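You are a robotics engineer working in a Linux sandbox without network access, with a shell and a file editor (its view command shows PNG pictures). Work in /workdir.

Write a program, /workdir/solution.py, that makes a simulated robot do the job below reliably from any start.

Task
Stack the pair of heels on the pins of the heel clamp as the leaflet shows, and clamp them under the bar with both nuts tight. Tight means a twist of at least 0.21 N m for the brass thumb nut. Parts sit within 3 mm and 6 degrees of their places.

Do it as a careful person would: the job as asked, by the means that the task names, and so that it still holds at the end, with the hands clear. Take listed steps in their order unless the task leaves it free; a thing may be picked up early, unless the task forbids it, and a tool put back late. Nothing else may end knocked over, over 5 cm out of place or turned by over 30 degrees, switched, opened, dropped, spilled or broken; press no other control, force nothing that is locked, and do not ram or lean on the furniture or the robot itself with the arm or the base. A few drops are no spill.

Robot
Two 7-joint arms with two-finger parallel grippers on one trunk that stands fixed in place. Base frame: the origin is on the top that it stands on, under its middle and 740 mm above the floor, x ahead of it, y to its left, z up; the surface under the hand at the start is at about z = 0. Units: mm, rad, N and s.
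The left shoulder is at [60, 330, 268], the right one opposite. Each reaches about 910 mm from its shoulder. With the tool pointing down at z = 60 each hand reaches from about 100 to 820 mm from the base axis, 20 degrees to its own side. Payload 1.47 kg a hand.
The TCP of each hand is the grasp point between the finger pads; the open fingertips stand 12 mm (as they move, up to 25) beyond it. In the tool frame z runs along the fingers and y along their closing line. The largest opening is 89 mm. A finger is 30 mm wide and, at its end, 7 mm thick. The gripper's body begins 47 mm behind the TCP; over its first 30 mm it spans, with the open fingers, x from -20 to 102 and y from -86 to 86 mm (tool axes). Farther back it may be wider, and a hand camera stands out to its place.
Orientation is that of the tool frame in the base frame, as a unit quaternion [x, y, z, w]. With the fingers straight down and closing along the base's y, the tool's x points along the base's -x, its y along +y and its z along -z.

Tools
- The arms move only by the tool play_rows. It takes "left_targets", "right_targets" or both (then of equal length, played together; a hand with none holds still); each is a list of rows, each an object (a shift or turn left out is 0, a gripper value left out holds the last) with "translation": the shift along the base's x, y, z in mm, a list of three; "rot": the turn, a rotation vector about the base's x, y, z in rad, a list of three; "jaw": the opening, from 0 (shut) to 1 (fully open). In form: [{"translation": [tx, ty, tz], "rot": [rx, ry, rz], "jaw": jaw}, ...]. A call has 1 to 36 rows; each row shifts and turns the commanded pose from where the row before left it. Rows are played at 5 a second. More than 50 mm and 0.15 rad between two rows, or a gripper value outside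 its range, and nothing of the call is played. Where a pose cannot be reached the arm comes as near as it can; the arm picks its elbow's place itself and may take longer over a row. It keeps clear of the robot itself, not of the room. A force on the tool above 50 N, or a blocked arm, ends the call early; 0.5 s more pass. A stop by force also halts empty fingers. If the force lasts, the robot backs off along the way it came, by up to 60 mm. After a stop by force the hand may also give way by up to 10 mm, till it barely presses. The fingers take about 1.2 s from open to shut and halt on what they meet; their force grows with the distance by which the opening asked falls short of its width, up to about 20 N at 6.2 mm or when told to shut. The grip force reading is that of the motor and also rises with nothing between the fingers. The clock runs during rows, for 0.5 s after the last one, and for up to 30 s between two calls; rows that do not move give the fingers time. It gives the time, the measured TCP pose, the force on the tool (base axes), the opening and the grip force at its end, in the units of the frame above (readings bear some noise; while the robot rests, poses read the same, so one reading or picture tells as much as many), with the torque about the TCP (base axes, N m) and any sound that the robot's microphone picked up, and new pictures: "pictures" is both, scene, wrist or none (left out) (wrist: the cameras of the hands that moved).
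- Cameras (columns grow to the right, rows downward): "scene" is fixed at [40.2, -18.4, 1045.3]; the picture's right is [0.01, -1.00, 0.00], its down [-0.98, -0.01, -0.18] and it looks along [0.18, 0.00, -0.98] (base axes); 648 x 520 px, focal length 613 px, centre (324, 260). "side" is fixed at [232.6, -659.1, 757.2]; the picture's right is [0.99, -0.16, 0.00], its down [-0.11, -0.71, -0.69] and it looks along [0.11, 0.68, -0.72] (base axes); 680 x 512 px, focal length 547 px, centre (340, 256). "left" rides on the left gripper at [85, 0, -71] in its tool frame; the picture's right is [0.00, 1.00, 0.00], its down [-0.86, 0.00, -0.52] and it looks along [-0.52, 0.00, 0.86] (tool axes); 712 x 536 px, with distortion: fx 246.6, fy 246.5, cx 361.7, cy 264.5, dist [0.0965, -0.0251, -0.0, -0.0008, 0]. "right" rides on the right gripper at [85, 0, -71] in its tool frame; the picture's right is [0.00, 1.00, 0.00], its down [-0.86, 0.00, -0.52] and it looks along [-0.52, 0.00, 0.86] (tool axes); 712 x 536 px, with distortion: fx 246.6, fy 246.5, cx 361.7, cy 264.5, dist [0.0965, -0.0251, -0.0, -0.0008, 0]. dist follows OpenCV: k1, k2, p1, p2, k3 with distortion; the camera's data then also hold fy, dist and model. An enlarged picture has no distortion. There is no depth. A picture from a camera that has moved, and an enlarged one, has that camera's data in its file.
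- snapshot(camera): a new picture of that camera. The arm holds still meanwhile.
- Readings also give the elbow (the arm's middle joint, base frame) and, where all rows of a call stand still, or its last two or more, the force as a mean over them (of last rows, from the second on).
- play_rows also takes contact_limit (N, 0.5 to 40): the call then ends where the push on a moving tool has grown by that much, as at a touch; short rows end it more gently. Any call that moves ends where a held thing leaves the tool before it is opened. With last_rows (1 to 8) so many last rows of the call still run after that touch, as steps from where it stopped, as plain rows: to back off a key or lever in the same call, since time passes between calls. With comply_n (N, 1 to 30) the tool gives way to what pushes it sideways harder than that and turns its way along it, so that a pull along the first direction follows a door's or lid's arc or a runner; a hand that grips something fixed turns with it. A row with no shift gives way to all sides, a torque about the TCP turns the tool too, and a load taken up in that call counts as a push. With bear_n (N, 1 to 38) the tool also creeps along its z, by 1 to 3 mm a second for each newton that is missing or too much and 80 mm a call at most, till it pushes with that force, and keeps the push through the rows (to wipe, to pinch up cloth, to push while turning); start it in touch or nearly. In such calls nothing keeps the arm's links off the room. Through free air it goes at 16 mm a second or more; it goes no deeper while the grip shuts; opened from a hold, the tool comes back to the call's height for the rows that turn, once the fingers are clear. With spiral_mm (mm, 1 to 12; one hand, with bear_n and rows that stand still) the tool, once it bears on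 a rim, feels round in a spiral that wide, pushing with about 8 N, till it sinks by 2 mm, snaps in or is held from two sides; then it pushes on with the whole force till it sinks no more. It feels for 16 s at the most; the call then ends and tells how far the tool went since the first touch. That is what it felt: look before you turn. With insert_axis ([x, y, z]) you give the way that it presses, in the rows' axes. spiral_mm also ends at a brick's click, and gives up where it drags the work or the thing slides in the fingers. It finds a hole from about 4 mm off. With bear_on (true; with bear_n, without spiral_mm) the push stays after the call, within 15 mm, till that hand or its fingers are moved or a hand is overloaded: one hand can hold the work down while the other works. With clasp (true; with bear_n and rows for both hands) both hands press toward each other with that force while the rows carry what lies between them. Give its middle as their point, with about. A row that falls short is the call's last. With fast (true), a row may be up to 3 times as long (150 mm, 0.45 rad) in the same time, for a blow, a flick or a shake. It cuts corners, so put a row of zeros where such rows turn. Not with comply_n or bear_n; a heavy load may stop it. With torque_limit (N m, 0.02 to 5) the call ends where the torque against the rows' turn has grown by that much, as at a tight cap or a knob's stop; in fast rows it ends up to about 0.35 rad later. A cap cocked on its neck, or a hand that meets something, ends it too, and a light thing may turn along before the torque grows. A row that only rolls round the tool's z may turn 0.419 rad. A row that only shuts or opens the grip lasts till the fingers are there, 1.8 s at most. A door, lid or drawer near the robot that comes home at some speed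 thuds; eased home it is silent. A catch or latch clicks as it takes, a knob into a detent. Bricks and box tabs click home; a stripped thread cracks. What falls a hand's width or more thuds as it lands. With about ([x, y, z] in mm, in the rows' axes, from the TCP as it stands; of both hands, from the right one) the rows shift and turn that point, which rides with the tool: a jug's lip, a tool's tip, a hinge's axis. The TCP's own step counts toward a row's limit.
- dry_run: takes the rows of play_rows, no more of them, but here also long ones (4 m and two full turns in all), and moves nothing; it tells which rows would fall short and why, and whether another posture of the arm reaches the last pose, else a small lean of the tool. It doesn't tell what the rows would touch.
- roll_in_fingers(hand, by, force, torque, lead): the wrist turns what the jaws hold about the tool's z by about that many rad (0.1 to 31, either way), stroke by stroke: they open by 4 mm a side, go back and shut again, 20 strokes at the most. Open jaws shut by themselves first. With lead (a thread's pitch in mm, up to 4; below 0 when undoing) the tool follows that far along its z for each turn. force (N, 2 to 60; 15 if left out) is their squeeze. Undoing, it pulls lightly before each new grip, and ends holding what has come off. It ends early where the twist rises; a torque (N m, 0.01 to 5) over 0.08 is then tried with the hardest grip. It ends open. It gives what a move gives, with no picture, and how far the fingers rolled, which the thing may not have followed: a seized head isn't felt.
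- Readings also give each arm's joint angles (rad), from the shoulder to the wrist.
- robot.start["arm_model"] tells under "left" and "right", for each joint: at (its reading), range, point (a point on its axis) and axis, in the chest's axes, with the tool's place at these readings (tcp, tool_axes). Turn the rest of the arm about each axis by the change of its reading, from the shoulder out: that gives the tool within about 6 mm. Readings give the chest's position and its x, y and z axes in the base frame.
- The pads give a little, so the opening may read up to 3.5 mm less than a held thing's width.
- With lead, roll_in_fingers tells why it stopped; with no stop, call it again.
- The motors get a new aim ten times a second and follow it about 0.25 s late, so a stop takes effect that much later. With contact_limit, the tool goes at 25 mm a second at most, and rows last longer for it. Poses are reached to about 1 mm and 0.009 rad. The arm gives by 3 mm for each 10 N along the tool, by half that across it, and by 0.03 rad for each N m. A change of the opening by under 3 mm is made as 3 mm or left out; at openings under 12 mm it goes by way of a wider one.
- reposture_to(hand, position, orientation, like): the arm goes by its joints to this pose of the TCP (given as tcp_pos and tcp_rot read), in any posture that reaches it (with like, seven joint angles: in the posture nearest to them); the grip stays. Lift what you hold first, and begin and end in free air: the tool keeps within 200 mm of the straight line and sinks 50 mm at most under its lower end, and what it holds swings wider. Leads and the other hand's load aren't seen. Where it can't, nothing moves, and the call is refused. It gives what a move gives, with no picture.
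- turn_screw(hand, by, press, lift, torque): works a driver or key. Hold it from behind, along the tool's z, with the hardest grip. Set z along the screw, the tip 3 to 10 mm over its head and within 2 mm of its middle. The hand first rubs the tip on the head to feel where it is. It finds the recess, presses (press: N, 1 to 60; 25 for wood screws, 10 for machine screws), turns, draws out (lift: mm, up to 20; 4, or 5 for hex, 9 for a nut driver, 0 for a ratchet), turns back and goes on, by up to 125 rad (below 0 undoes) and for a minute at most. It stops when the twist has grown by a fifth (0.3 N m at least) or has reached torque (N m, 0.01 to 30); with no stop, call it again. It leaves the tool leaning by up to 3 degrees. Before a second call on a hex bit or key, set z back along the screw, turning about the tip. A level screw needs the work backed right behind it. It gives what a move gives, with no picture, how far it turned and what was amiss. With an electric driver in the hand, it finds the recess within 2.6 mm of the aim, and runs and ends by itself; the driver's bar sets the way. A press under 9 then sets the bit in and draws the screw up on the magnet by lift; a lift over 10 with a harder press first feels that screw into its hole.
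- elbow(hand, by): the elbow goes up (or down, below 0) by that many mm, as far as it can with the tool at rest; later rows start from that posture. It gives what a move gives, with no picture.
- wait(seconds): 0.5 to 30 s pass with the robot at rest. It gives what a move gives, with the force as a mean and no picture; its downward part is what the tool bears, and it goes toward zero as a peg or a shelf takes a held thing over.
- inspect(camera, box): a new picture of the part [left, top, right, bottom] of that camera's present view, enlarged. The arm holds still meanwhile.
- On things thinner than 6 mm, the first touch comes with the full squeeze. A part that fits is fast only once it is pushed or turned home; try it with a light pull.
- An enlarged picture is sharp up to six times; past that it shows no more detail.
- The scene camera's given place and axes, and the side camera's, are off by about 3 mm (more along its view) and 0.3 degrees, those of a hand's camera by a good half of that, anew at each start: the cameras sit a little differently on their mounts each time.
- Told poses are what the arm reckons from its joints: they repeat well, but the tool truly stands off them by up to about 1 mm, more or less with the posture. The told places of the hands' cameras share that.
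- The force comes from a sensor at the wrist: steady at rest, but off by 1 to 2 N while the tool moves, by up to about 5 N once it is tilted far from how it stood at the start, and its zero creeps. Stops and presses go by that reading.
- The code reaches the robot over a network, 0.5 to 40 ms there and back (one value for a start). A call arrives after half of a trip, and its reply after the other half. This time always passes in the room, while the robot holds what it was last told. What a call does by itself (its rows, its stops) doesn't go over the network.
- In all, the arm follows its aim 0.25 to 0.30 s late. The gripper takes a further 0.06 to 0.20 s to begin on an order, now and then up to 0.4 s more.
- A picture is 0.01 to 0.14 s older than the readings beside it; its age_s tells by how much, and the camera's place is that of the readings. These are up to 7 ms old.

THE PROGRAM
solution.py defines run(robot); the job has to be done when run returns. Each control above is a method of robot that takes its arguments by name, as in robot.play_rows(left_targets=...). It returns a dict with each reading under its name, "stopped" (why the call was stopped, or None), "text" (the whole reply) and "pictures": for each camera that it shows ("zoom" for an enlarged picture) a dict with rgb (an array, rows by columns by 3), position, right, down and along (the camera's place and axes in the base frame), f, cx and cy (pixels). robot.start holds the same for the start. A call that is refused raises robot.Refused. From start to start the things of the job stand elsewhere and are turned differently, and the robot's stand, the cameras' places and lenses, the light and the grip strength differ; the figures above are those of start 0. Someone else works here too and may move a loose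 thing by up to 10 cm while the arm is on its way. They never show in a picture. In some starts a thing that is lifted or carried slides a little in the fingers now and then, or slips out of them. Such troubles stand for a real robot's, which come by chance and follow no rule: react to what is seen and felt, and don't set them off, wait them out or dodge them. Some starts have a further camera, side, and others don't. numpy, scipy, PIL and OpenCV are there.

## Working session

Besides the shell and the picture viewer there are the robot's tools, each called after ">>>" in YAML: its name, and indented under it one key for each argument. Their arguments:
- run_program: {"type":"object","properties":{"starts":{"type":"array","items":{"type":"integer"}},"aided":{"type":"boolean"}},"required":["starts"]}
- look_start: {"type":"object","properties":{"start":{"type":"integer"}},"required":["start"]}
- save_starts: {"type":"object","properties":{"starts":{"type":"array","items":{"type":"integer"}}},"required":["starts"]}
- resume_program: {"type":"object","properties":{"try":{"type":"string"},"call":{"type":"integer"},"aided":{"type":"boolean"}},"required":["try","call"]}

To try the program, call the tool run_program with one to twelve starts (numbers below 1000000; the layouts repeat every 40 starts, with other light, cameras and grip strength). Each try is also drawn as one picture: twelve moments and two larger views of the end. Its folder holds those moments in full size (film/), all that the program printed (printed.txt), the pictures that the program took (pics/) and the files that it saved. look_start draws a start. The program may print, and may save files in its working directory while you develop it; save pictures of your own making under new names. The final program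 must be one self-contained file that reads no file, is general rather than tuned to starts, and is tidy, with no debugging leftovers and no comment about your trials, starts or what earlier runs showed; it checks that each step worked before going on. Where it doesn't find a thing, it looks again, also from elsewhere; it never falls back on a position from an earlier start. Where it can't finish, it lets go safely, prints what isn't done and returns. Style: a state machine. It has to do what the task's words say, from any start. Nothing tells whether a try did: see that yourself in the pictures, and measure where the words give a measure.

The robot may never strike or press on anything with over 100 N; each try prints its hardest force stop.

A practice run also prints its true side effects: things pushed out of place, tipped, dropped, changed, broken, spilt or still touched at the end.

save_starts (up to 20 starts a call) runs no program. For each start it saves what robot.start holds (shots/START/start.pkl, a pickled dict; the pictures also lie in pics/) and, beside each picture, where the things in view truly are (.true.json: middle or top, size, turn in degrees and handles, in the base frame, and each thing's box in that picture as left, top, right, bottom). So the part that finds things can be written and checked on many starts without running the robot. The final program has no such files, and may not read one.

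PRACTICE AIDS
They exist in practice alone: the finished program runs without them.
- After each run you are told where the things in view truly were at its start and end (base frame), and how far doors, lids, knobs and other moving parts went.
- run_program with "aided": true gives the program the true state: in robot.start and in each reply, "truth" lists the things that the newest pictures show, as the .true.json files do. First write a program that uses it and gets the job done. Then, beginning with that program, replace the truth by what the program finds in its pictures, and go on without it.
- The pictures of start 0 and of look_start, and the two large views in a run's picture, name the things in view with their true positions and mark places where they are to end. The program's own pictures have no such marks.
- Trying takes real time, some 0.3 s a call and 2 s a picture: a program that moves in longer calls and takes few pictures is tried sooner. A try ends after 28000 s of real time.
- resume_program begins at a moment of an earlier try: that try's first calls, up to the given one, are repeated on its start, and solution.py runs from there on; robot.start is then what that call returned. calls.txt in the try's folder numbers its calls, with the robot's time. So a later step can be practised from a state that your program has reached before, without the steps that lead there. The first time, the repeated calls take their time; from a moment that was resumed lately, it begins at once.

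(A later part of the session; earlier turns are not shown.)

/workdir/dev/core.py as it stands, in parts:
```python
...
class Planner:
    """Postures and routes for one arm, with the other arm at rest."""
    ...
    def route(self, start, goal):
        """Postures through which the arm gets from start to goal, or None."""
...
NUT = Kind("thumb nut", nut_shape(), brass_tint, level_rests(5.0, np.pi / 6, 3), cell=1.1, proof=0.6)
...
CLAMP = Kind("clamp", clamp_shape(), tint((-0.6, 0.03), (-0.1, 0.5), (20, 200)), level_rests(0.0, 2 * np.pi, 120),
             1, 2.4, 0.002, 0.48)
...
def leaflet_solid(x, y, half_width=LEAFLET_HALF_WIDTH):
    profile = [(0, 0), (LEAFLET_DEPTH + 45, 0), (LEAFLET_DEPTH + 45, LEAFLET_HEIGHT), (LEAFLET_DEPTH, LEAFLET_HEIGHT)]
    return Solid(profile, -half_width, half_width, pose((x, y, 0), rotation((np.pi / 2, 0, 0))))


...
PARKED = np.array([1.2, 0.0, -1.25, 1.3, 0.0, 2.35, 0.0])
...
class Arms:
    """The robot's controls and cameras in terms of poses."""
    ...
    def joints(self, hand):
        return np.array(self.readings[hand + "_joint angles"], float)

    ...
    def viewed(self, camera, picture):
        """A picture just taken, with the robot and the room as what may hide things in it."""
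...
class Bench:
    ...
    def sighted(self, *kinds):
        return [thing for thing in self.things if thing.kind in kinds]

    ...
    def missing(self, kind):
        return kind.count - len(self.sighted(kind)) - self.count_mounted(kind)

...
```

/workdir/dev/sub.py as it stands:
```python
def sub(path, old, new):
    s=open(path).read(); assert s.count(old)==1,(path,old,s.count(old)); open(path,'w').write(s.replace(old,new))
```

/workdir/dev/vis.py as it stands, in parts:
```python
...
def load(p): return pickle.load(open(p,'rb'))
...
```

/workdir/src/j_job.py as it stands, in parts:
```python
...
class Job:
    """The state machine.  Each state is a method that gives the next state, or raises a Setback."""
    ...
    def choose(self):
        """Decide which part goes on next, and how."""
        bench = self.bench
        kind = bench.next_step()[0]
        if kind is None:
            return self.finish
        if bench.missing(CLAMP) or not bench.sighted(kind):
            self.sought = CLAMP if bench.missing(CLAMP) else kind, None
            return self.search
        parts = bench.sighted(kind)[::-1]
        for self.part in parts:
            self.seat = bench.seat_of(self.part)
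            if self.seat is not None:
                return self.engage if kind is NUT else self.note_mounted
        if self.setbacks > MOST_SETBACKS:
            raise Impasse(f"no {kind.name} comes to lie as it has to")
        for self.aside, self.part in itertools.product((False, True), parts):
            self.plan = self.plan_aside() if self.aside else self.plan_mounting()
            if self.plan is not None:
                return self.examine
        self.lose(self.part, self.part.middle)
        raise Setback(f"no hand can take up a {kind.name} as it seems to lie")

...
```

```bash
cd /workdir/dev && python3 - <<'EOF'
from sub import sub
J='/workdir/src/j_job.py'
sub(J,'''        if bench.missing(CLAMP) or not bench.sighted(kind):
            self.sought = CLAMP if bench.missing(CLAMP) else kind, None
            return self.search
''','''        for needed in (CLAMP, kind):
            if not bench.sighted(needed) or (needed is NUT and bench.missing(NUT)):     # it might sit on a stud
                self.sought = needed, None
                return self.search
''')
EOF
cat > p_leaf.py <<'EOF'


_find=find_leaflet
def run(robot):
    global find_leaflet
    n=[0]
    def patched(views):
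        n[0]+=1;r=_find(views);print('leaflet look',n[0],r)
        return None if n[0]==1 and int(abs(robot.start['left_tcp_pos'][0])*10)%3==0 else r
    find_leaflet=patched
    Job(robot).run()
EOF
cd /workdir && ./build.sh dev/rec.py dev/p_leaf.py && cat > dev/t54.py <<'EOF'
from tw import *
class R: Refused=Exception
n=0
for s in range(40):
    r=R();r.start=load(f'shots/{s}/start.pkl');A=Arms(r);A.room.solids=[leaflet_solid(390.,0.,900.)]
    lf=find_leaflet([Arms(r).viewed(*x) for x in r.start['pictures'].items()])
    a=Planner('left',A.room,A.joints('right')).route(A.joints('left'),PARKED);b=Planner('right',A.room,PARKED).route(A.joints('right'),PARKED)
    print(s,lf,a and len(a),b and len(b),int(abs(r.start['left_tcp_pos'][0])*10)%3,end=' | ')
EOF
python3 dev/t54.py; timeout 300 python3 dev/t8.py x 6 9 25 | cut -c1-250
```

```text
0 [452.  10.] 1 1 0 | 1 [ 452. -200.] 2 1 1 | 2 [ 456. -290.] 2 1 2 | 3 [ 452. -295.] 1 1 2 | 4 [ 444. -290.] 2 1 1 | 5 [ 448. -305.] 1 1 2 | 6 [444. 105.] 1 2 1 | 7 [448.  10.] 1 2 1 | 8 [ 456. -255.] 1 1 1 | 9 [ 452. -295.] 2 1 2 | 10 [ 448. -190.] 2 1 2 | 11 [ 448. -280.] 2 1 2 | 12 [ 444. -290.] 2 1 2 | 13 [ 448. -290.] 1 1 0 | 14 [ 452. -190.] 2 1 1 | 15 [ 444. -190.] 2 1 2 | 16 [ 400. -250.] 2 1 1 | 17 [456.   5.] 1 1 1 | 18 [448.  45.] 1 2 2 | 19 [ 448. -240.] 2 1 1 | 20 [444. 110.] 1 2 2 | 21 [448.  10.] 1 2 0 | 22 [448.  25.] 1 2 2 | 23 [444.  15.] 2 2 0 | 24 [444.  10.] 1 1 0 | 25 [ 444. -190.] 2 1 1 | 26 [448.  10.] 1 2 0 | 27 [ 444. -290.] 1 1 0 | 28 [ 448. -190.] 2 1 2 | 29 [ 448. -285.] 1 1 2 | 30 [444.  15.] 1 1 2 | 31 [448. -90.] 2 1 0 | 32 [ 444. -190.] 2 1 1 | 33 [ 444. -190.] 2 1 0 | 34 [ 456. -360.] 2 1 0 | 35 [ 448. -345.] 2 1 0 | 36 [ 400. -245.] 2 1 0 | 37 [448.   5.] 1 2 0 | 38 [ 452. -250.] 2 1 0 | 39 [ 444.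 -300.] 2 1 0 | 6 r0.0/1.4 l0.0/0.5 l0.0/1.6 l1.5/1.9 l0.0/0.7 l5.7/7.7ASIDE[174. 419.]>[ 299.  405.    8. -123.    0.] l0.0/0.8 l2.2/3.7 l0.0/0.4 l0.0/0.3 r1.2/1.6 l0.0/0.7 (19s)
9 l0.0/0.4 r0.9/2.5 l0.0/1.0 r0.0/0.8 l0.0/0.3 r3.7/4.5 r4.5/5.8 r0.0/0.3 r0.0/0.5 r0.0/0.1 r0.0/7.2ASIDE[ 443. -593.]>[ 374. -578.   15.   16.   49.] r0.0/2.8 (48s)
25 r1.5/3.2 l0.0/0.3 l0.0/0.8 l0.0/0.3 r0.0/0.7 r0.0/1.0 r0.9/2.1 r6.7/11.5ASIDE[ 154. -409.]>[ 280. -430.    8.    3.    0.] r0.0/1.2 r0.0/0.6 r0.0/0.3 r1.2/2.0 (25s)
```

>>> run_program:
  starts: [273,275,277,279,249,253,259,262,241,242,256,304]

```text
start 273: the program ran to its end; ended at 962 s after 630 calls; force stops 0; side effects: none; picture: runs/034_start273/film.png
truly, at the start (base frame, mm): heel clamp middle [211.0, -194.0, 32.0], turned 93.0 degrees; wide heel lift middle [208.0, 0.0, 12.0], turned -75.0 degrees; wide heel lift middle [369.0, 116.0, 12.0], turned -79.0 degrees; medium heel lift middle [381.0, 25.0, 12.0], turned -87.0 degrees; medium heel lift middle [285.0, 128.0, 12.0], turned 2.0 degrees; narrow heel lift middle [286.0, 34.0, 12.0], turned 107.0 degrees; narrow heel lift middle [178.0, 88.0, 12.0], turned 17.0 degrees; rubber heel tip middle [193.0, -393.0, 12.0], turned -98.0 degrees; rubber heel tip middle [271.0, -393.0, 12.0], turned -95.0 degrees; clamp bar middle [254.0, -487.0, 13.0], turned -13.0 degrees; brass thumb nut middle [335.0, -368.0, 17.0], turned 1.0 degrees; brass thumb nut middle [411.0, -361.0, 17.0], turned 23.0 degrees; heel leaflet middle [543.0, -190.0, 133.0], turned -90.0 degrees; lift board middle [287.0, 58.0, 4.0], turned -82.0 degrees; clamp parts board middle [293.0, -430.0, 4.0], turned -90.0 degrees; yellow cloth middle [356.0, -679.0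, 16.0], its own corners [[312.0, -683.0, 19.0], [338.0, -794.0, 1.0], [311.0, -631.0, 11.0], [391.0, -608.0, 5.0]], 23% lying open
truly, at the end (base frame, mm): heel clamp middle [209.0, -194.0, 32.0], turned 94.0 degrees; wide heel lift middle [209.0, -238.0, 18.0], turned 94.0 degrees; wide heel lift middle [202.0, -150.0, 18.0], turned 95.0 degrees; medium heel lift middle [204.0, -151.0, 26.0], turned 94.0 degrees; medium heel lift middle [210.0, -238.0, 26.0], turned 94.0 degrees; narrow heel lift middle [212.0, -238.0, 34.0], turned 95.0 degrees; narrow heel lift middle [205.0, -150.0, 34.0], turned 94.0 degrees; rubber heel tip middle [206.0, -150.0, 42.0], turned 94.0 degrees; rubber heel tip middle [213.0, -238.0, 42.0], turned 95.0 degrees; clamp bar middle [209.0, -194.0, 51.0], turned 94.0 degrees; brass thumb nut middle [217.0, -299.0, 65.0], turned 100.0 degrees; brass thumb nut middle [201.0, -89.0, 65.0], turned -19.0 degrees
leaflet look 1 [ 448. -190.]
Setback: the right arm was stopped on its way (stopped (right hand): the held thing left the tool; the commanded pose is now the measured one).
A nut is tight, with a twist of 0.33 N m.
A nut is tight, with a twist of 0.39 N m.
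The heels are stacked and clamped.

start 275: the program ran to its end; ended at 357 s after 235 calls; force stops 0; side effects: none; picture: runs/034_start275/film.png
truly, at the start (base frame, mm): heel clamp middle [286.0, -336.0, 32.0], turned -145.0 degrees; wide heel lift middle [181.0, -157.0, 12.0], turned -125.0 degrees; wide heel lift middle [366.0, -12.0, 12.0], turned -97.0 degrees; medium heel lift middle [381.0, -136.0, 12.0], turned -95.0 degrees; medium heel lift middle [293.0, -44.0, 12.0], turned -98.0 degrees; narrow heel lift middle [292.0, -136.0, 12.0], turned -87.0 degrees; narrow heel lift middle [219.0, -52.0, 12.0], turned 167.0 degrees; rubber heel tip middle [67.0, -520.0, 4.0], turned 31.0 degrees; rubber heel tip middle [265.0, -518.0, 12.0], turned 112.0 degrees; clamp bar middle [363.0, -637.0, 13.0], turned 167.0 degrees; brass thumb nut middle [341.0, -543.0, 17.0], turned -90.0 degrees; brass thumb nut middle [401.0, -543.0, 17.0], turned -90.0 degrees; heel leaflet middle [543.0, -340.0, 133.0], turned -90.0 degrees; lift board middle [293.0, -90.0, 4.0], turned -90.0 degrees; clamp parts board middle [293.0, -580.0, 4.0], turned -90.0 degrees
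truly, at the end (base frame, mm): heel clamp middle [286.0, -336.0, 32.0], turned -145.0 degrees; wide heel lift middle [251.0, -364.0, 18.0], turned -146.0 degrees; wide heel lift middle [324.0, -314.0, 18.0], turned -145.0 degrees; medium heel lift middle [251.0, -363.0, 26.0], turned -146.0 degrees; medium heel lift middle [324.0, -313.0, 26.0], turned -145.0 degrees; narrow heel lift middle [323.0, -311.0, 34.0], turned -145.0 degrees; narrow heel lift middle [389.0, -309.0, 18.0], turned 7.0 degrees; rubber heel tip middle [67.0, -520.0, 4.0], turned 31.0 degrees; rubber heel tip middle [265.0, -518.0, 12.0], turned 112.0 degrees; clamp bar middle [363.0, -637.0, 13.0], turned 167.0 degrees; brass thumb nut middle [341.0, -543.0, 17.0], turned -90.0 degrees; brass thumb nut middle [401.0, -543.0, 17.0], turned -90.0 degrees; heel leaflet middle [543.0, -340.0, 133.0], turned -90.0 degrees
leaflet look 1 [ 448. -340.]
Setback: the right hand did not get where it should (stopped in row 4 (right hand): the held thing left the tool; the commanded pose is now the measured one).
Setback: the narrow lift is not where it was.
Setback: the right arm was stopped on its way (stopped (right hand): the held thing left the tool; the commanded pose is now the measured one).
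Setback: no hand can take up a narrow lift as it seems to lie.
Setback: no hand can take up a narrow lift as it seems to lie.
Setback: no hand can take up a narrow lift as it seems to lie.
Setback: no hand can take up a narrow lift as it seems to lie.
Setback: no hand can take up a narrow lift as it seems to lie.
Setback: no hand can take up a narrow lift as it seems to lie.
Setback: no hand can take up a narrow lift as it seems to lie.
Setback: no hand can take up a narrow lift as it seems to lie.
Setback: no hand can take up a narrow lift as it seems to lie.
Setback: no hand can take up a narrow lift as it seems to lie.
Setback: no hand can take up a narrow lift as it seems to lie.
Not done: 1 x narrow lift, 2 x rubber tip, 1 x bar, 2 x thumb nut.

start 277: the program ran to its end; ended at 874 s after 512 calls; force stops 0; side effects: none; picture: runs/034_start277/film.png
truly, at the start (base frame, mm): heel clamp middle [226.0, 92.0, 32.0], turned 5.0 degrees; wide heel lift middle [188.0, 236.0, 12.0], turned 134.0 degrees; wide heel lift middle [396.0, 341.0, 12.0], turned 157.0 degrees; medium heel lift middle [379.0, 223.0, 12.0], turned -135.0 degrees; medium heel lift middle [279.0, 293.0, 12.0], turned 100.0 degrees; narrow heel lift middle [292.0, 214.0, 12.0], turned -87.0 degrees; narrow heel lift middle [190.0, 321.0, 12.0], turned 57.0 degrees; rubber heel tip middle [144.0, -205.0, 8.0], turned 62.0 degrees; rubber heel tip middle [269.0, -162.0, 12.0], turned -168.0 degrees; clamp bar middle [293.0, -275.0, 13.0], turned 0.0 degrees; brass thumb nut middle [417.0, -232.0, 17.0], turned 110.0 degrees; brass thumb nut middle [394.0, -146.0, 9.0], turned 145.0 degrees; heel leaflet middle [543.0, 10.0, 133.0], turned -90.0 degrees; clamp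 parts board middle [293.0, -230.0, 4.0], turned -90.0 degrees; lift board middle [293.0, 260.0, 4.0], turned -90.0 degrees
truly, at the end (base frame, mm): heel clamp middle [227.0, 92.0, 32.0], turned 5.0 degrees; wide heel lift middle [183.0, 91.0, 18.0], turned 6.0 degrees; wide heel lift middle [271.0, 99.0, 18.0], turned 6.0 degrees; medium heel lift middle [271.0, 98.0, 26.0], turned 5.0 degrees; medium heel lift middle [183.0, 90.0, 26.0], turned 5.0 degrees; narrow heel lift middle [183.0, 89.0, 34.0], turned 6.0 degrees; narrow heel lift middle [270.0, 97.0, 34.0], turned 6.0 degrees; rubber heel tip middle [271.0, 95.0, 42.0], turned 5.0 degrees; rubber heel tip middle [182.0, 88.0, 42.0], turned 5.0 degrees; clamp bar middle [227.0, 92.0, 51.0], turned 5.0 degrees; brass thumb nut middle [122.0, 82.0, 65.0], turned -110.0 degrees; brass thumb nut middle [331.0, 101.0, 65.0], turned 101.0 degrees
leaflet look 1 [448.  10.]
leaflet look 2 [448.   5.]
Setback: the right arm was stopped on its way (stopped (right hand): the held thing left the tool; the commanded pose is now the measured one).
A nut is tight, with a twist of 0.35 N m.
Setback: the thumb nut does not lie as it seemed to.
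A nut is tight, with a twist of 0.35 N m.
The heels are stacked and clamped.

start 279: the program ran to its end; ended at 1215 s after 788 calls; force stops 0; side effects: none; picture: runs/034_start279/film.png
truly, at the start (base frame, mm): heel clamp middle [263.0, -360.0, 32.0], turned -141.0 degrees; wide heel lift middle [177.0, -188.0, 11.0], turned -42.0 degrees; wide heel lift middle [428.0, -7.0, 10.0], turned -52.0 degrees; medium heel lift middle [381.0, -136.0, 12.0], turned -95.0 degrees; medium heel lift middle [284.0, -9.0, 12.0], turned -11.0 degrees; narrow heel lift middle [292.0, -136.0, 12.0], turned -87.0 degrees; narrow heel lift middle [171.0, -17.0, 12.0], turned 51.0 degrees; rubber heel tip middle [153.0, -533.0, 10.0], turned 131.0 degrees; rubber heel tip middle [271.0, -543.0, 12.0], turned -95.0 degrees; clamp bar middle [304.0, -617.0, 13.0], turned -170.0 degrees; brass thumb nut middle [345.0, -528.0, 17.0], turned 101.0 degrees; brass thumb nut middle [401.0, -543.0, 17.0], turned -90.0 degrees; lift board middle [293.0, -90.0, 4.0], turned -90.0 degrees; heel leaflet middle [541.0, -302.0, 133.0], turned -90.0 degrees; clamp parts board middle [293.0, -580.0, 4.0], turned -90.0 degrees; yellow cloth middle [356.0, -829.0, 16.0], its own corners [[312.0, -833.0, 19.0], [338.0, -944.0, 1.0], [311.0, -781.0, 11.0], [391.0, -758.0, 5.0]], 23% lying open
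truly, at the end (base frame, mm): heel clamp middle [262.0, -358.0, 32.0], turned -141.0 degrees; wide heel lift middle [231.0, -389.0, 18.0], turned -141.0 degrees; wide heel lift middle [299.0, -334.0, 18.0], turned -141.0 degrees; medium heel lift middle [229.0, -388.0, 26.0], turned -141.0 degrees; medium heel lift middle [298.0, -333.0, 26.0], turned -141.0 degrees; narrow heel lift middle [229.0, -387.0, 34.0], turned -141.0 degrees; narrow heel lift middle [297.0, -331.0, 34.0], turned -141.0 degrees; rubber heel tip middle [296.0, -330.0, 42.0], turned -141.0 degrees; rubber heel tip middle [229.0, -386.0, 42.0], turned -141.0 degrees; clamp bar middle [262.0, -358.0, 51.0], turned -141.0 degrees; brass thumb nut middle [180.0, -424.0, 65.0], turned -77.0 degrees; brass thumb nut middle [344.0, -293.0, 65.0], turned -171.0 degrees; heel leaflet middle [541.0, -302.0, 133.0], turned -90.0 degrees
leaflet look 1 [ 440. -305.]
leaflet look 2 [ 440. -305.]
Setback: the bar has shifted in the fingers.
Setback: the bar has shifted in the fingers.
Setback: the bar has shifted in the fingers.
Setback: the bar did not go down to its seat.
Setback: the bar did not go down to its seat.
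Setback: the bar did not go down to its seat.
A nut is tight, with a twist of 0.40 N m.
Setback: the thumb nut does not lie as it seemed to.
A nut is tight, with a twist of 0.43 N m.
The heels are stacked and clamped.

start 249: the program ran to its end; ended at 1054 s after 731 calls; force stops 0; side effects: none; picture: runs/034_start249/film.png
truly, at the start (base frame, mm): heel clamp middle [294.0, -311.0, 32.0], turned -2.0 degrees; wide heel lift middle [237.0, -191.0, 4.0], turned -123.0 degrees; wide heel lift middle [426.0, 33.0, 10.0], turned -64.0 degrees; medium heel lift middle [384.0, -89.0, 12.0], turned -94.0 degrees; medium heel lift middle [271.0, 33.0, 12.0], turned -138.0 degrees; narrow heel lift middle [295.0, -90.0, 12.0], turned -86.0 degrees; narrow heel lift middle [166.0, -7.0, 11.0], turned 69.0 degrees; rubber heel tip middle [154.0, -419.0, 4.0], turned -60.0 degrees; rubber heel tip middle [265.0, -514.0, 12.0], turned 19.0 degrees; clamp bar middle [167.0, -598.0, 13.0], turned -10.0 degrees; brass thumb nut middle [444.0, -592.0, 14.0], turned 99.0 degrees; brass thumb nut middle [410.0, -541.0, 17.0], turned 172.0 degrees; lift board middle [295.0, -44.0, 4.0], turned -89.0 degrees; yellow cloth middle [356.0, -779.0, 16.0], its own corners [[312.0, -783.0, 19.0], [338.0, -894.0, 1.0], [311.0, -731.0, 11.0], [391.0, -708.0, 5.0]], 23% lying open; clamp parts board middle [293.0, -530.0, 4.0], turned -90.0 degrees; heel leaflet middle [545.0, -297.0, 133.0], turned -90.0 degrees
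truly, at the end (base frame, mm): heel clamp middle [294.0, -311.0, 32.0], turned -2.0 degrees; wide heel lift middle [251.0, -305.0, 18.0], turned -3.0 degrees; wide heel lift middle [339.0, -309.0, 18.0], turned -3.0 degrees; medium heel lift middle [339.0, -310.0, 26.0], turned -3.0 degrees; medium heel lift middle [250.0, -307.0, 26.0], turned -3.0 degrees; narrow heel lift middle [251.0, -308.0, 34.0], turned -2.0 degrees; narrow heel lift middle [339.0, -312.0, 34.0], turned -2.0 degrees; rubber heel tip middle [251.0, -309.0, 42.0], turned -3.0 degrees; rubber heel tip middle [339.0, -313.0, 42.0], turned -3.0 degrees; clamp bar middle [294.0, -311.0, 51.0], turned 178.0 degrees; brass thumb nut middle [190.0, -306.0, 65.0], turned -86.0 degrees; brass thumb nut middle [399.0, -315.0, 65.0], turned 126.0 degrees; heel leaflet middle [545.0, -297.0, 133.0], turned -90.0 degrees
leaflet look 1 [ 452. -300.]
Setback: the bar does not lie as it seemed to.
A nut is tight, with a twist of 0.48 N m.
A nut is tight, with a twist of 0.35 N m.
The heels are stacked and clamped.

start 253: the program ran to its end; ended at 924 s after 626 calls; force stops 0; side effects: none; picture: runs/034_start253/film.png
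truly, at the start (base frame, mm): heel clamp middle [222.0, -299.0, 32.0], turned 68.0 degrees; wide heel lift middle [184.0, -111.0, 12.0], turned -63.0 degrees; wide heel lift middle [379.0, 38.0, 12.0], turned 113.0 degrees; medium heel lift middle [403.0, -99.0, 12.0], turned -167.0 degrees; medium heel lift middle [293.0, 6.0, 12.0], turned -98.0 degrees; narrow heel lift middle [292.0, -86.0, 12.0], turned -87.0 degrees; narrow heel lift middle [198.0, 24.0, 12.0], turned -8.0 degrees; rubber heel tip middle [102.0, -480.0, 4.0], turned 116.0 degrees; rubber heel tip middle [271.0, -493.0, 12.0], turned -95.0 degrees; clamp bar middle [242.0, -603.0, 13.0], turned 8.0 degrees; brass thumb nut middle [341.0, -493.0, 17.0], turned -90.0 degrees; brass thumb nut middle [445.0, -600.0, 14.0], turned -88.0 degrees; lift board middle [293.0, -40.0, 4.0], turned -90.0 degrees; heel leaflet middle [543.0, -290.0, 133.0], turned -90.0 degrees; yellow cloth middle [357.0, -779.0, 16.0], its own corners [[312.0, -783.0, 19.0], [338.0, -894.0, 1.0], [311.0, -731.0, 11.0], [391.0, -708.0, 5.0]], 23% lying open; clamp parts board middle [293.0, -530.0, 4.0], turned -90.0 degrees
truly, at the end (base frame, mm): heel clamp middle [222.0, -299.0, 32.0], turned 68.0 degrees; wide heel lift middle [203.0, -338.0, 18.0], turned 68.0 degrees; wide heel lift middle [236.0, -257.0, 18.0], turned 68.0 degrees; medium heel lift middle [204.0, -339.0, 26.0], turned 68.0 degrees; medium heel lift middle [237.0, -258.0, 26.0], turned 67.0 degrees; narrow heel lift middle [204.0, -339.0, 34.0], turned 68.0 degrees; narrow heel lift middle [238.0, -258.0, 34.0], turned 68.0 degrees; rubber heel tip middle [239.0, -258.0, 42.0], turned 68.0 degrees; rubber heel tip middle [206.0, -340.0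, 42.0], turned 68.0 degrees; clamp bar middle [340.0, -290.0, 5.0], turned -112.0 degrees; brass thumb nut middle [341.0, -493.0, 17.0], turned -90.0 degrees; brass thumb nut middle [445.0, -600.0, 14.0], turned -88.0 degrees; heel leaflet middle [543.0, -290.0, 133.0], turned -90.0 degrees
leaflet look 1 [ 448. -290.]
Setback: the bar did not go down to its seat.
Setback: the bar did not go down to its seat.
Setback: the bar did not go down to its seat.
Setback: the bar did not go down to its seat.
Setback: the bar has shifted in the fingers.
Setback: the bar did not go down to its seat.
Setback: the bar did not go down to its seat.
Setback: the bar did not go down to its seat.
Setback: the bar did not go down to its seat.
Setback: the bar did not go down to its seat.
Setback: the bar did not go down to its seat.
Not done: 1 x bar, 2 x thumb nut.

start 259: the program ran to its end; ended at 879 s after 514 calls; force stops 0; side effects: none; picture: runs/034_start259/film.png
truly, at the start (base frame, mm): heel clamp middle [286.0, -209.0, 32.0], turned -3.0 degrees; wide heel lift middle [221.0, -75.0, 12.0], turned 111.0 degrees; wide heel lift middle [405.0, 37.0, 12.0], turned 118.0 degrees; medium heel lift middle [390.0, -49.0, 12.0], turned -93.0 degrees; medium heel lift middle [300.0, 40.0, 12.0], turned -96.0 degrees; narrow heel lift middle [301.0, -52.0, 12.0], turned -85.0 degrees; narrow heel lift middle [210.0, 38.0, 12.0], turned -81.0 degrees; rubber heel tip middle [95.0, -428.0, 4.0], turned -158.0 degrees; rubber heel tip middle [271.0, -443.0, 12.0], turned -95.0 degrees; clamp bar middle [359.0, -522.0, 13.0], turned 10.0 degrees; brass thumb nut middle [401.0, -384.0, 14.0], turned -7.0 degrees; brass thumb nut middle [401.0, -443.0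, 17.0], turned -90.0 degrees; heel leaflet middle [543.0, -240.0, 133.0], turned -90.0 degrees; lift board middle [301.0, -6.0, 4.0], turned -88.0 degrees; clamp parts board middle [293.0, -480.0, 4.0], turned -90.0 degrees; yellow cloth middle [356.0, -729.0, 16.0], its own corners [[312.0, -733.0, 19.0], [338.0, -844.0, 1.0], [311.0, -681.0, 11.0], [391.0, -658.0, 5.0]], 23% lying open
truly, at the end (base frame, mm): heel clamp middle [286.0, -209.0, 32.0], turned -3.0 degrees; wide heel lift middle [243.0, -203.0, 18.0], turned -3.0 degrees; wide heel lift middle [331.0, -208.0, 18.0], turned -2.0 degrees; medium heel lift middle [242.0, -205.0, 26.0], turned -2.0 degrees; medium heel lift middle [331.0, -209.0, 26.0], turned -3.0 degrees; narrow heel lift middle [242.0, -207.0, 34.0], turned -3.0 degrees; narrow heel lift middle [330.0, -210.0, 34.0], turned -2.0 degrees; rubber heel tip middle [242.0, -207.0, 42.0], turned -3.0 degrees; rubber heel tip middle [330.0, -212.0, 42.0], turned -3.0 degrees; clamp bar middle [287.0, -209.0, 51.0], turned -2.0 degrees; brass thumb nut middle [181.0, -204.0, 65.0], turned -88.0 degrees; brass thumb nut middle [391.0, -214.0, 65.0], turned -117.0 degrees; heel leaflet middle [543.0, -240.0, 133.0], turned -90.0 degrees
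leaflet look 1 [ 448. -240.]
leaflet look 2 [ 452. -240.]
A nut is tight, with a twist of 0.34 N m.
A nut is tight, with a twist of 0.36 N m.
The heels are stacked and clamped.

start 262: the program ran to its end; ended at 879 s after 534 calls; force stops 0; side effects: none; picture: runs/034_start262/film.png
truly, at the start (base frame, mm): heel clamp middle [201.0, 3.0, 32.0], turned 55.0 degrees; wide heel lift middle [193.0, 192.0, 12.0], turned -6.0 degrees; wide heel lift middle [377.0, 314.0, 12.0], turned -85.0 degrees; medium heel lift middle [374.0, 211.0, 12.0], turned 124.0 degrees; medium heel lift middle [288.0, 311.0, 12.0], turned -96.0 degrees; narrow heel lift middle [289.0, 220.0, 12.0], turned -85.0 degrees; narrow heel lift middle [198.0, 310.0, 12.0], turned -81.0 degrees; rubber heel tip middle [185.0, -217.0, 12.0], turned 151.0 degrees; rubber heel tip middle [271.0, -193.0, 12.0], turned -95.0 degrees; clamp bar middle [293.0, -275.0, 13.0], turned 0.0 degrees; brass thumb nut middle [390.0, -161.0, 17.0], turned 117.0 degrees; brass thumb nut middle [432.0, -229.0, 12.0], turned 155.0 degrees; heel leaflet middle [545.0, 24.0, 133.0], turned -90.0 degrees; lift board middle [289.0, 266.0, 4.0], turned -88.0 degrees; clamp parts board middle [293.0, -230.0, 4.0], turned -90.0 degrees
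truly, at the end (base frame, mm): heel clamp middle [202.0, 3.0, 32.0], turned 55.0 degrees; wide heel lift middle [174.0, -31.0, 18.0], turned 55.0 degrees; wide heel lift middle [225.0, 40.0, 18.0], turned 55.0 degrees; medium heel lift middle [175.0, -32.0, 26.0], turned 55.0 degrees; medium heel lift middle [225.0, 40.0, 26.0], turned 55.0 degrees; narrow heel lift middle [176.0, -32.0, 34.0], turned 55.0 degrees; narrow heel lift middle [227.0, 39.0, 34.0], turned 55.0 degrees; rubber heel tip middle [177.0, -33.0, 42.0], turned 54.0 degrees; rubber heel tip middle [227.0, 38.0, 42.0], turned 55.0 degrees; clamp bar middle [202.0, 3.0, 51.0], turned 55.0 degrees; brass thumb nut middle [262.0, 89.0, 65.0], turned 151.0 degrees; brass thumb nut middle [141.0, -83.0, 65.0], turned -150.0 degrees
leaflet look 1 [448.  25.]
leaflet look 2 [448.  25.]
Setback: the wide lift is not where it was.
Setback: the medium lift cannot be put on as it is held.
Setback: the rubber tip has shifted in the fingers.
A nut is tight, with a twist of 0.35 N m.
A nut is tight, with a twist of 0.34 N m.
The heels are stacked and clamped.

start 241: the program ran to its end; ended at 794 s after 465 calls; force stops 0; side effects: none; picture: runs/034_start241/film.png
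truly, at the start (base frame, mm): heel clamp middle [197.0, -153.0, 32.0], turned 162.0 degrees; wide heel lift middle [173.0, 6.0, 12.0], turned -93.0 degrees; wide heel lift middle [376.0, 135.0, 12.0], turned 152.0 degrees; medium heel lift middle [389.0, 22.0, 12.0], turned 96.0 degrees; medium heel lift middle [266.0, 92.0, 12.0], turned -6.0 degrees; narrow heel lift middle [282.0, 17.0, 12.0], turned -87.0 degrees; narrow heel lift middle [194.0, 110.0, 12.0], turned -83.0 degrees; rubber heel tip middle [195.0, -363.0, 12.0], turned 138.0 degrees; rubber heel tip middle [342.0, -487.0, 12.0], turned 127.0 degrees; clamp bar middle [168.0, -497.0, 13.0], turned -8.0 degrees; brass thumb nut middle [412.0, -489.0, 17.0], turned -77.0 degrees; brass thumb nut middle [406.0, -404.0, 17.0], turned -135.0 degrees; heel leaflet middle [544.0, -197.0, 133.0], turned -91.0 degrees; clamp parts board middle [293.0, -430.0, 4.0], turned -90.0 degrees; lift board middle [283.0, 63.0, 4.0], turned -90.0 degrees; yellow cloth middle [356.0, -679.0, 16.0], its own corners [[312.0, -683.0, 19.0], [338.0, -794.0, 1.0], [311.0, -631.0, 11.0], [391.0, -608.0, 5.0]], 23% lying open
truly, at the end (base frame, mm): heel clamp middle [196.0, -153.0, 32.0], turned 162.0 degrees; wide heel lift middle [237.0, -170.0, 18.0], turned 163.0 degrees; wide heel lift middle [153.0, -144.0, 18.0], turned 162.0 degrees; medium heel lift middle [238.0, -170.0, 26.0], turned 162.0 degrees; medium heel lift middle [154.0, -142.0, 26.0], turned 162.0 degrees; narrow heel lift middle [238.0, -168.0, 34.0], turned 162.0 degrees; narrow heel lift middle [155.0, -141.0, 34.0], turned 162.0 degrees; rubber heel tip middle [239.0, -166.0, 42.0], turned 162.0 degrees; rubber heel tip middle [155.0,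 -140.0, 42.0], turned 163.0 degrees; clamp bar middle [197.0, -153.0, 51.0], turned 162.0 degrees; brass thumb nut middle [96.0, -121.0, 65.0], turned -6.0 degrees; brass thumb nut middle [296.0, -185.0, 65.0], turned -8.0 degrees
leaflet look 1 [ 448. -200.]
A nut is tight, with a twist of 0.34 N m.
A nut is tight, with a twist of 0.40 N m.
The heels are stacked and clamped.

start 242: the program ran to its end; ended at 991 s after 689 calls; force stops 0; side effects: none; picture: runs/034_start242/film.png
truly, at the start (base frame, mm): heel clamp middle [286.0, -352.0, 32.0], turned -11.0 degrees; wide heel lift middle [165.0, -227.0, 4.0], turned -23.0 degrees; wide heel lift middle [388.0, -60.0, 12.0], turned -88.0 degrees; medium heel lift middle [386.0, -152.0, 12.0], turned -96.0 degrees; medium heel lift middle [299.0, -59.0, 12.0], turned -99.0 degrees; narrow heel lift middle [296.0, -150.0, 12.0], turned -88.0 degrees; narrow heel lift middle [209.0, -57.0, 12.0], turned -84.0 degrees; rubber heel tip middle [68.0, -576.0, 4.0], turned 176.0 degrees; rubber heel tip middle [274.0, -562.0, 12.0], turned -95.0 degrees; clamp bar middle [297.0, -644.0, 13.0], turned 0.0 degrees; brass thumb nut middle [348.0, -515.0, 9.0], turned 21.0 degrees; brass thumb nut middle [421.0, -601.0, 17.0], turned -173.0 degrees; heel leaflet middle [548.0, -292.0, 133.0], turned -89.0 degrees; lift board middle [298.0, -105.0, 4.0], turned -91.0 degrees; clamp parts board middle [296.0, -599.0, 4.0], turned -90.0 degrees
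truly, at the end (base frame, mm): heel clamp middle [286.0, -350.0, 32.0], turned -12.0 degrees; wide heel lift middle [244.0, -338.0, 18.0], turned -12.0 degrees; wide heel lift middle [331.0, -356.0, 18.0], turned -12.0 degrees; medium heel lift middle [330.0, -357.0, 26.0], turned -12.0 degrees; medium heel lift middle [244.0, -339.0, 26.0], turned -12.0 degrees; narrow heel lift middle [330.0, -358.0, 34.0], turned -11.0 degrees; narrow heel lift middle [244.0, -341.0, 34.0], turned -12.0 degrees; rubber heel tip middle [244.0, -341.0, 42.0], turned -12.0 degrees; rubber heel tip middle [330.0, -359.0, 42.0], turned -12.0 degrees; clamp bar middle [287.0, -350.0, 51.0], turned 168.0 degrees; brass thumb nut middle [389.0, -372.0, 65.0], turned -8.0 degrees; brass thumb nut middle [184.0, -328.0, 65.0], turned -7.0 degrees; heel leaflet middle [548.0, -292.0, 133.0], turned -89.0 degrees
leaflet look 1 [ 452. -290.]
A nut is tight, with a twist of 0.34 N m.
A nut is tight, with a twist of 0.36 N m.
The heels are stacked and clamped.

start 256: the program ran to its end; ended at 977 s after 622 calls; force stops 0; side effects: none; picture: runs/034_start256/film.png
truly, at the start (base frame, mm): heel clamp middle [221.0, -215.0, 32.0], turned 178.0 degrees; wide heel lift middle [108.0, -23.0, 10.0], turned -97.0 degrees; wide heel lift middle [343.0, 63.0, 12.0], turned -158.0 degrees; medium heel lift middle [323.0, -22.0, 12.0], turned 22.0 degrees; medium heel lift middle [232.0, 69.0, 12.0], turned -91.0 degrees; narrow heel lift middle [242.0, -22.0, 12.0], turned -80.0 degrees; narrow heel lift middle [120.0, 74.0, 12.0], turned 145.0 degrees; rubber heel tip middle [48.0, -447.0, 4.0], turned 41.0 degrees; rubber heel tip middle [186.0, -414.0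, 12.0], turned 12.0 degrees; clamp bar middle [307.0, -537.0, 13.0], turned -168.0 degrees; brass thumb nut middle [277.0, -438.0, 17.0], turned 133.0 degrees; brass thumb nut middle [347.0, -433.0, 17.0], turned -95.0 degrees; heel leaflet middle [494.0, -248.0, 133.0], turned -91.0 degrees; lift board middle [238.0, 24.0, 4.0], turned -83.0 degrees; yellow cloth middle [306.0, -729.0, 16.0], its own corners [[262.0, -733.0, 19.0], [288.0, -844.0, 1.0], [261.0, -681.0, 11.0], [341.0, -658.0, 5.0]], 23% lying open; clamp parts board middle [236.0, -461.0, 4.0], turned -95.0 degrees
truly, at the end (base frame, mm): heel clamp middle [221.0, -216.0, 32.0], turned 178.0 degrees; wide heel lift middle [264.0, -220.0, 18.0], turned 179.0 degrees; wide heel lift middle [176.0, -218.0, 18.0], turned 178.0 degrees; medium heel lift middle [265.0, -219.0, 26.0], turned 178.0 degrees; medium heel lift middle [177.0, -217.0, 26.0], turned 179.0 degrees; narrow heel lift middle [177.0, -215.0, 34.0], turned 178.0 degrees; narrow heel lift middle [265.0, -218.0, 34.0], turned 178.0 degrees; rubber heel tip middle [265.0, -217.0, 42.0], turned 178.0 degrees; rubber heel tip middle [177.0, -214.0, 42.0], turned 178.0 degrees; clamp bar middle [221.0, -216.0, 51.0], turned 178.0 degrees; brass thumb nut middle [116.0, -212.0, 65.0], turned 79.0 degrees; brass thumb nut middle [326.0, -219.0, 65.0], turned 29.0 degrees; heel leaflet middle [494.0, -248.0, 133.0], turned -91.0 degrees
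leaflet look 1 [ 396. -245.]
Setback: the right hand did not get where it should (stopped in row 7 (right hand): the held thing left the tool; the commanded pose is now the measured one).
A nut is tight, with a twist of 0.36 N m.
A nut is tight, with a twist of 0.34 N m.
The heels are stacked and clamped.

start 304: the program ran to its end; ended at 849 s after 515 calls; force stops 0; side effects: none; picture: runs/034_start304/film.png
truly, at the start (base frame, mm): heel clamp middle [296.0, 58.0, 32.0], turned 173.0 degrees; wide heel lift middle [171.0, 188.0, 12.0], turned 35.0 degrees; wide heel lift middle [376.0, 328.0, 12.0], turned 52.0 degrees; medium heel lift middle [364.0, 220.0, 12.0], turned -92.0 degrees; medium heel lift middle [261.0, 295.0, 12.0], turned 97.0 degrees; narrow heel lift middle [292.0, 200.0, 12.0], turned -98.0 degrees; narrow heel lift middle [170.0, 303.0, 12.0], turned -9.0 degrees; rubber heel tip middle [147.0, -99.0, 4.0], turned -143.0 degrees; rubber heel tip middle [262.0, -207.0, 12.0], turned -162.0 degrees; clamp bar middle [382.0, -300.0, 13.0], turned 15.0 degrees; brass thumb nut middle [188.0, -255.0, 17.0], turned -111.0 degrees; brass thumb nut middle [401.0, -191.0, 17.0], turned -90.0 degrees; heel leaflet middle [543.0, 10.0, 133.0], turned -90.0 degrees; clamp parts board middle [293.0, -228.0, 4.0], turned -90.0 degrees; lift board middle [274.0, 261.0, 4.0], turned -87.0 degrees
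truly, at the end (base frame, mm): heel clamp middle [295.0, 58.0, 32.0], turned 173.0 degrees; wide heel lift middle [339.0, 50.0, 18.0], turned 174.0 degrees; wide heel lift middle [251.0, 60.0, 18.0], turned 173.0 degrees; medium heel lift middle [339.0, 51.0, 26.0], turned 174.0 degrees; medium heel lift middle [252.0, 62.0, 26.0], turned 173.0 degrees; narrow heel lift middle [339.0, 53.0, 34.0], turned 173.0 degrees; narrow heel lift middle [252.0, 63.0, 34.0], turned 173.0 degrees; rubber heel tip middle [252.0, 64.0, 42.0], turned 174.0 degrees; rubber heel tip middle [339.0, 53.0, 42.0], turned 173.0 degrees; clamp bar middle [296.0, 57.0, 51.0], turned 173.0 degrees; brass thumb nut middle [191.0, 71.0, 65.0], turned 149.0 degrees; brass thumb nut middle [400.0, 46.0, 65.0], turned 149.0 degrees
leaflet look 1 [448.  10.]
A nut is tight, with a twist of 0.36 N m.
A nut is tight, with a twist of 0.34 N m.
The heels are stacked and clamped.
```

```bash
cd /workdir; ls; wc -l src/*.py; ls runs | tail -15; ls runs/034_start253
```

```text
build.sh
dev
log.txt
pics
runs
shots
solution.py
src
start0
view
   110 src/a_base.py
    82 src/b_solid.py
   296 src/c_arm.py
   266 src/d_vision.py
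   176 src/e_things.py
   208 src/f_arms.py
    72 src/g_find.py
   267 src/h_grips.py
   258 src/i_bench.py
   492 src/j_job.py
     4 src/z_run.py
  2231 total
032_start270
032_start272
033_start268
034_start241
034_start242
034_start249
034_start253
034_start256
034_start259
034_start262
034_start273
034_start275
034_start277
034_start279
034_start304
calls.txt
film
film.png
fits.pkl
log.txt
pics
printed.txt
s0000_prepare.pkl
s0002_survey.pkl
s0026_choose.pkl
s0026_examine.pkl
s0033_grasp.pkl
s0038_carry.pkl
s0039_align.pkl
s0044_insert.pkl
s0052_check.pkl
s0053_choose.pkl
s0053_examine.pkl
s0058_grasp.pkl
s0063_carry.pkl
s0065_align.pkl
s0070_insert.pkl
s0074_check.pkl
s0075_choose.pkl
s0075_examine.pkl
s0080_grasp.pkl
s0085_carry.pkl
s0086_align.pkl
s0091_insert.pkl
s0095_check.pkl
s0096_choose.pkl
s0096_examine.pkl
s0104_grasp.pkl
s0109_carry.pkl
s0110_align.pkl
s0115_insert.pkl
s0119_check.pkl
s0120_choose.pkl
s0120_examine.pkl
s0126_grasp.pkl
s0131_carry.pkl
s0132_align.pkl
s0137_insert.pkl
s0141_check.pkl
s0142_choose.pkl
s0142_examine.pkl
s0147_grasp.pkl
s0152_carry.pkl
s0153_align.pkl
s0158_insert.pkl
s0162_check.pkl
s0163_choose.pkl
s0163_examine.pkl
s0173_grasp.pkl
s0178_carry.pkl
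s0179_align.pkl
s0184_insert.pkl
s0188_check.pkl
s0189_choose.pkl
s0189_examine.pkl
s0196_grasp.pkl
s0201_carry.pkl
s0205_align.pkl
s0210_insert.pkl
s0214_check.pkl
s0215_choose.pkl
s0215_examine.pkl
s0221_grasp.pkl
s0226_carry.pkl
s0230_align.pkl
s0235_insert.pkl
s0259_recover.pkl
s0260_carry.pkl
s0261_align.pkl
s0266_insert.pkl
s0290_recover.pkl
s0291_carry.pkl
s0292_align.pkl
s0297_insert.pkl
s0321_recover.pkl
s0322_carry.pkl
s0323_align.pkl
s0328_insert.pkl
s0352_recover.pkl
s0353_carry.pkl
s0354_align.pkl
s0359_insert.pkl
s0371_recover.pkl
s0372_carry.pkl
s0374_align.pkl
s0379_insert.pkl
s0403_recover.pkl
s0404_carry.pkl
s0406_align.pkl
s0411_insert.pkl
s0435_recover.pkl
s0436_carry.pkl
s0437_align.pkl
s0442_insert.pkl
s0466_recover.pkl
s0467_carry.pkl
s0470_align.pkl
s0478_insert.pkl
s0502_recover.pkl
s0503_carry.pkl
s0504_align.pkl
s0509_insert.pkl
s0533_recover.pkl
s0534_carry.pkl
s0535_align.pkl
s0540_insert.pkl
s0564_give_up.pkl
s0564_recover.pkl
s0565_carry.pkl
s0573_finish.pkl
solution.py
v001.pkl
v002.pkl
v003.pkl
v004.pkl
v005.pkl
v006.pkl
v007.pkl
v008.pkl
v009.pkl
v010.pkl
v011.pkl
v012.pkl
v013.pkl
v014.pkl
v015.pkl
v016.pkl
v017.pkl
v018.pkl
v019.pkl
v020.pkl
v021.pkl
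v022.pkl
v023.pkl
v024.pkl
v025.pkl
v026.pkl
v027.pkl
v028.pkl
v029.pkl
v030.pkl
v031.pkl
v032.pkl
v033.pkl
v034.pkl
v035.pkl
v036.pkl
v037.pkl
v038.pkl
v039.pkl
v040.pkl
v041.pkl
v042.pkl
v043.pkl
v044.pkl
v045.pkl
v046.pkl
v047.pkl
v048.pkl
v049.pkl
v050.pkl
v051.pkl
v052.pkl
v053.pkl
v054.pkl
v055.pkl
v056.pkl
v057.pkl
v058.pkl
v059.pkl
v060.pkl
v061.pkl
v062.pkl
v063.pkl
v064.pkl
v065.pkl
v066.pkl
v067.pkl
v068.pkl
v069.pkl
v070.pkl
v071.pkl
v072.pkl
v073.pkl
v074.pkl
v075.pkl
v076.pkl
v077.pkl
v078.pkl
v079.pkl
v080.pkl
v081.pkl
v082.pkl
v083.pkl
v084.pkl
v085.pkl
v086.pkl
v087.pkl
v088.pkl
v089.pkl
v090.pkl
v091.pkl
v092.pkl
v093.pkl
v094.pkl
v095.pkl
v096.pkl
v097.pkl
v098.pkl
v099.pkl
v100.pkl
v101.pkl
v102.pkl
v103.pkl
v104.pkl
v105.pkl
v106.pkl
v107.pkl
v108.pkl
v109.pkl
v110.pkl
v111.pkl
v112.pkl
v113.pkl
v114.pkl
v115.pkl
v116.pkl
v117.pkl
v118.pkl
v119.pkl
v120.pkl
v121.pkl
v122.pkl
v123.pkl
v124.pkl
v125.pkl
v126.pkl
v127.pkl
v128.pkl
v129.pkl
v130.pkl
v131.pkl
v132.pkl
v133.pkl
v134.pkl
v135.pkl
v136.pkl
v137.pkl
v138.pkl
v139.pkl
v140.pkl
v141.pkl
v142.pkl
v143.pkl
v144.pkl
v145.pkl
v146.pkl
v147.pkl
v148.pkl
v149.pkl
v150.pkl
v151.pkl
v152.pkl
v153.pkl
v154.pkl
v155.pkl
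v156.pkl
v157.pkl
v158.pkl
v159.pkl
v160.pkl
v161.pkl
v162.pkl
v163.pkl
v164.pkl
v165.pkl
v166.pkl
v167.pkl
v168.pkl
v169.pkl
v170.pkl
v171.pkl
v172.pkl
v173.pkl
v174.pkl
v175.pkl
v176.pkl
v177.pkl
v178.pkl
v179.pkl
v180.pkl
v181.pkl
v182.pkl
v183.pkl
v184.pkl
v185.pkl
v186.pkl
v187.pkl
v188.pkl
v189.pkl
v190.pkl
v191.pkl
v192.pkl
```

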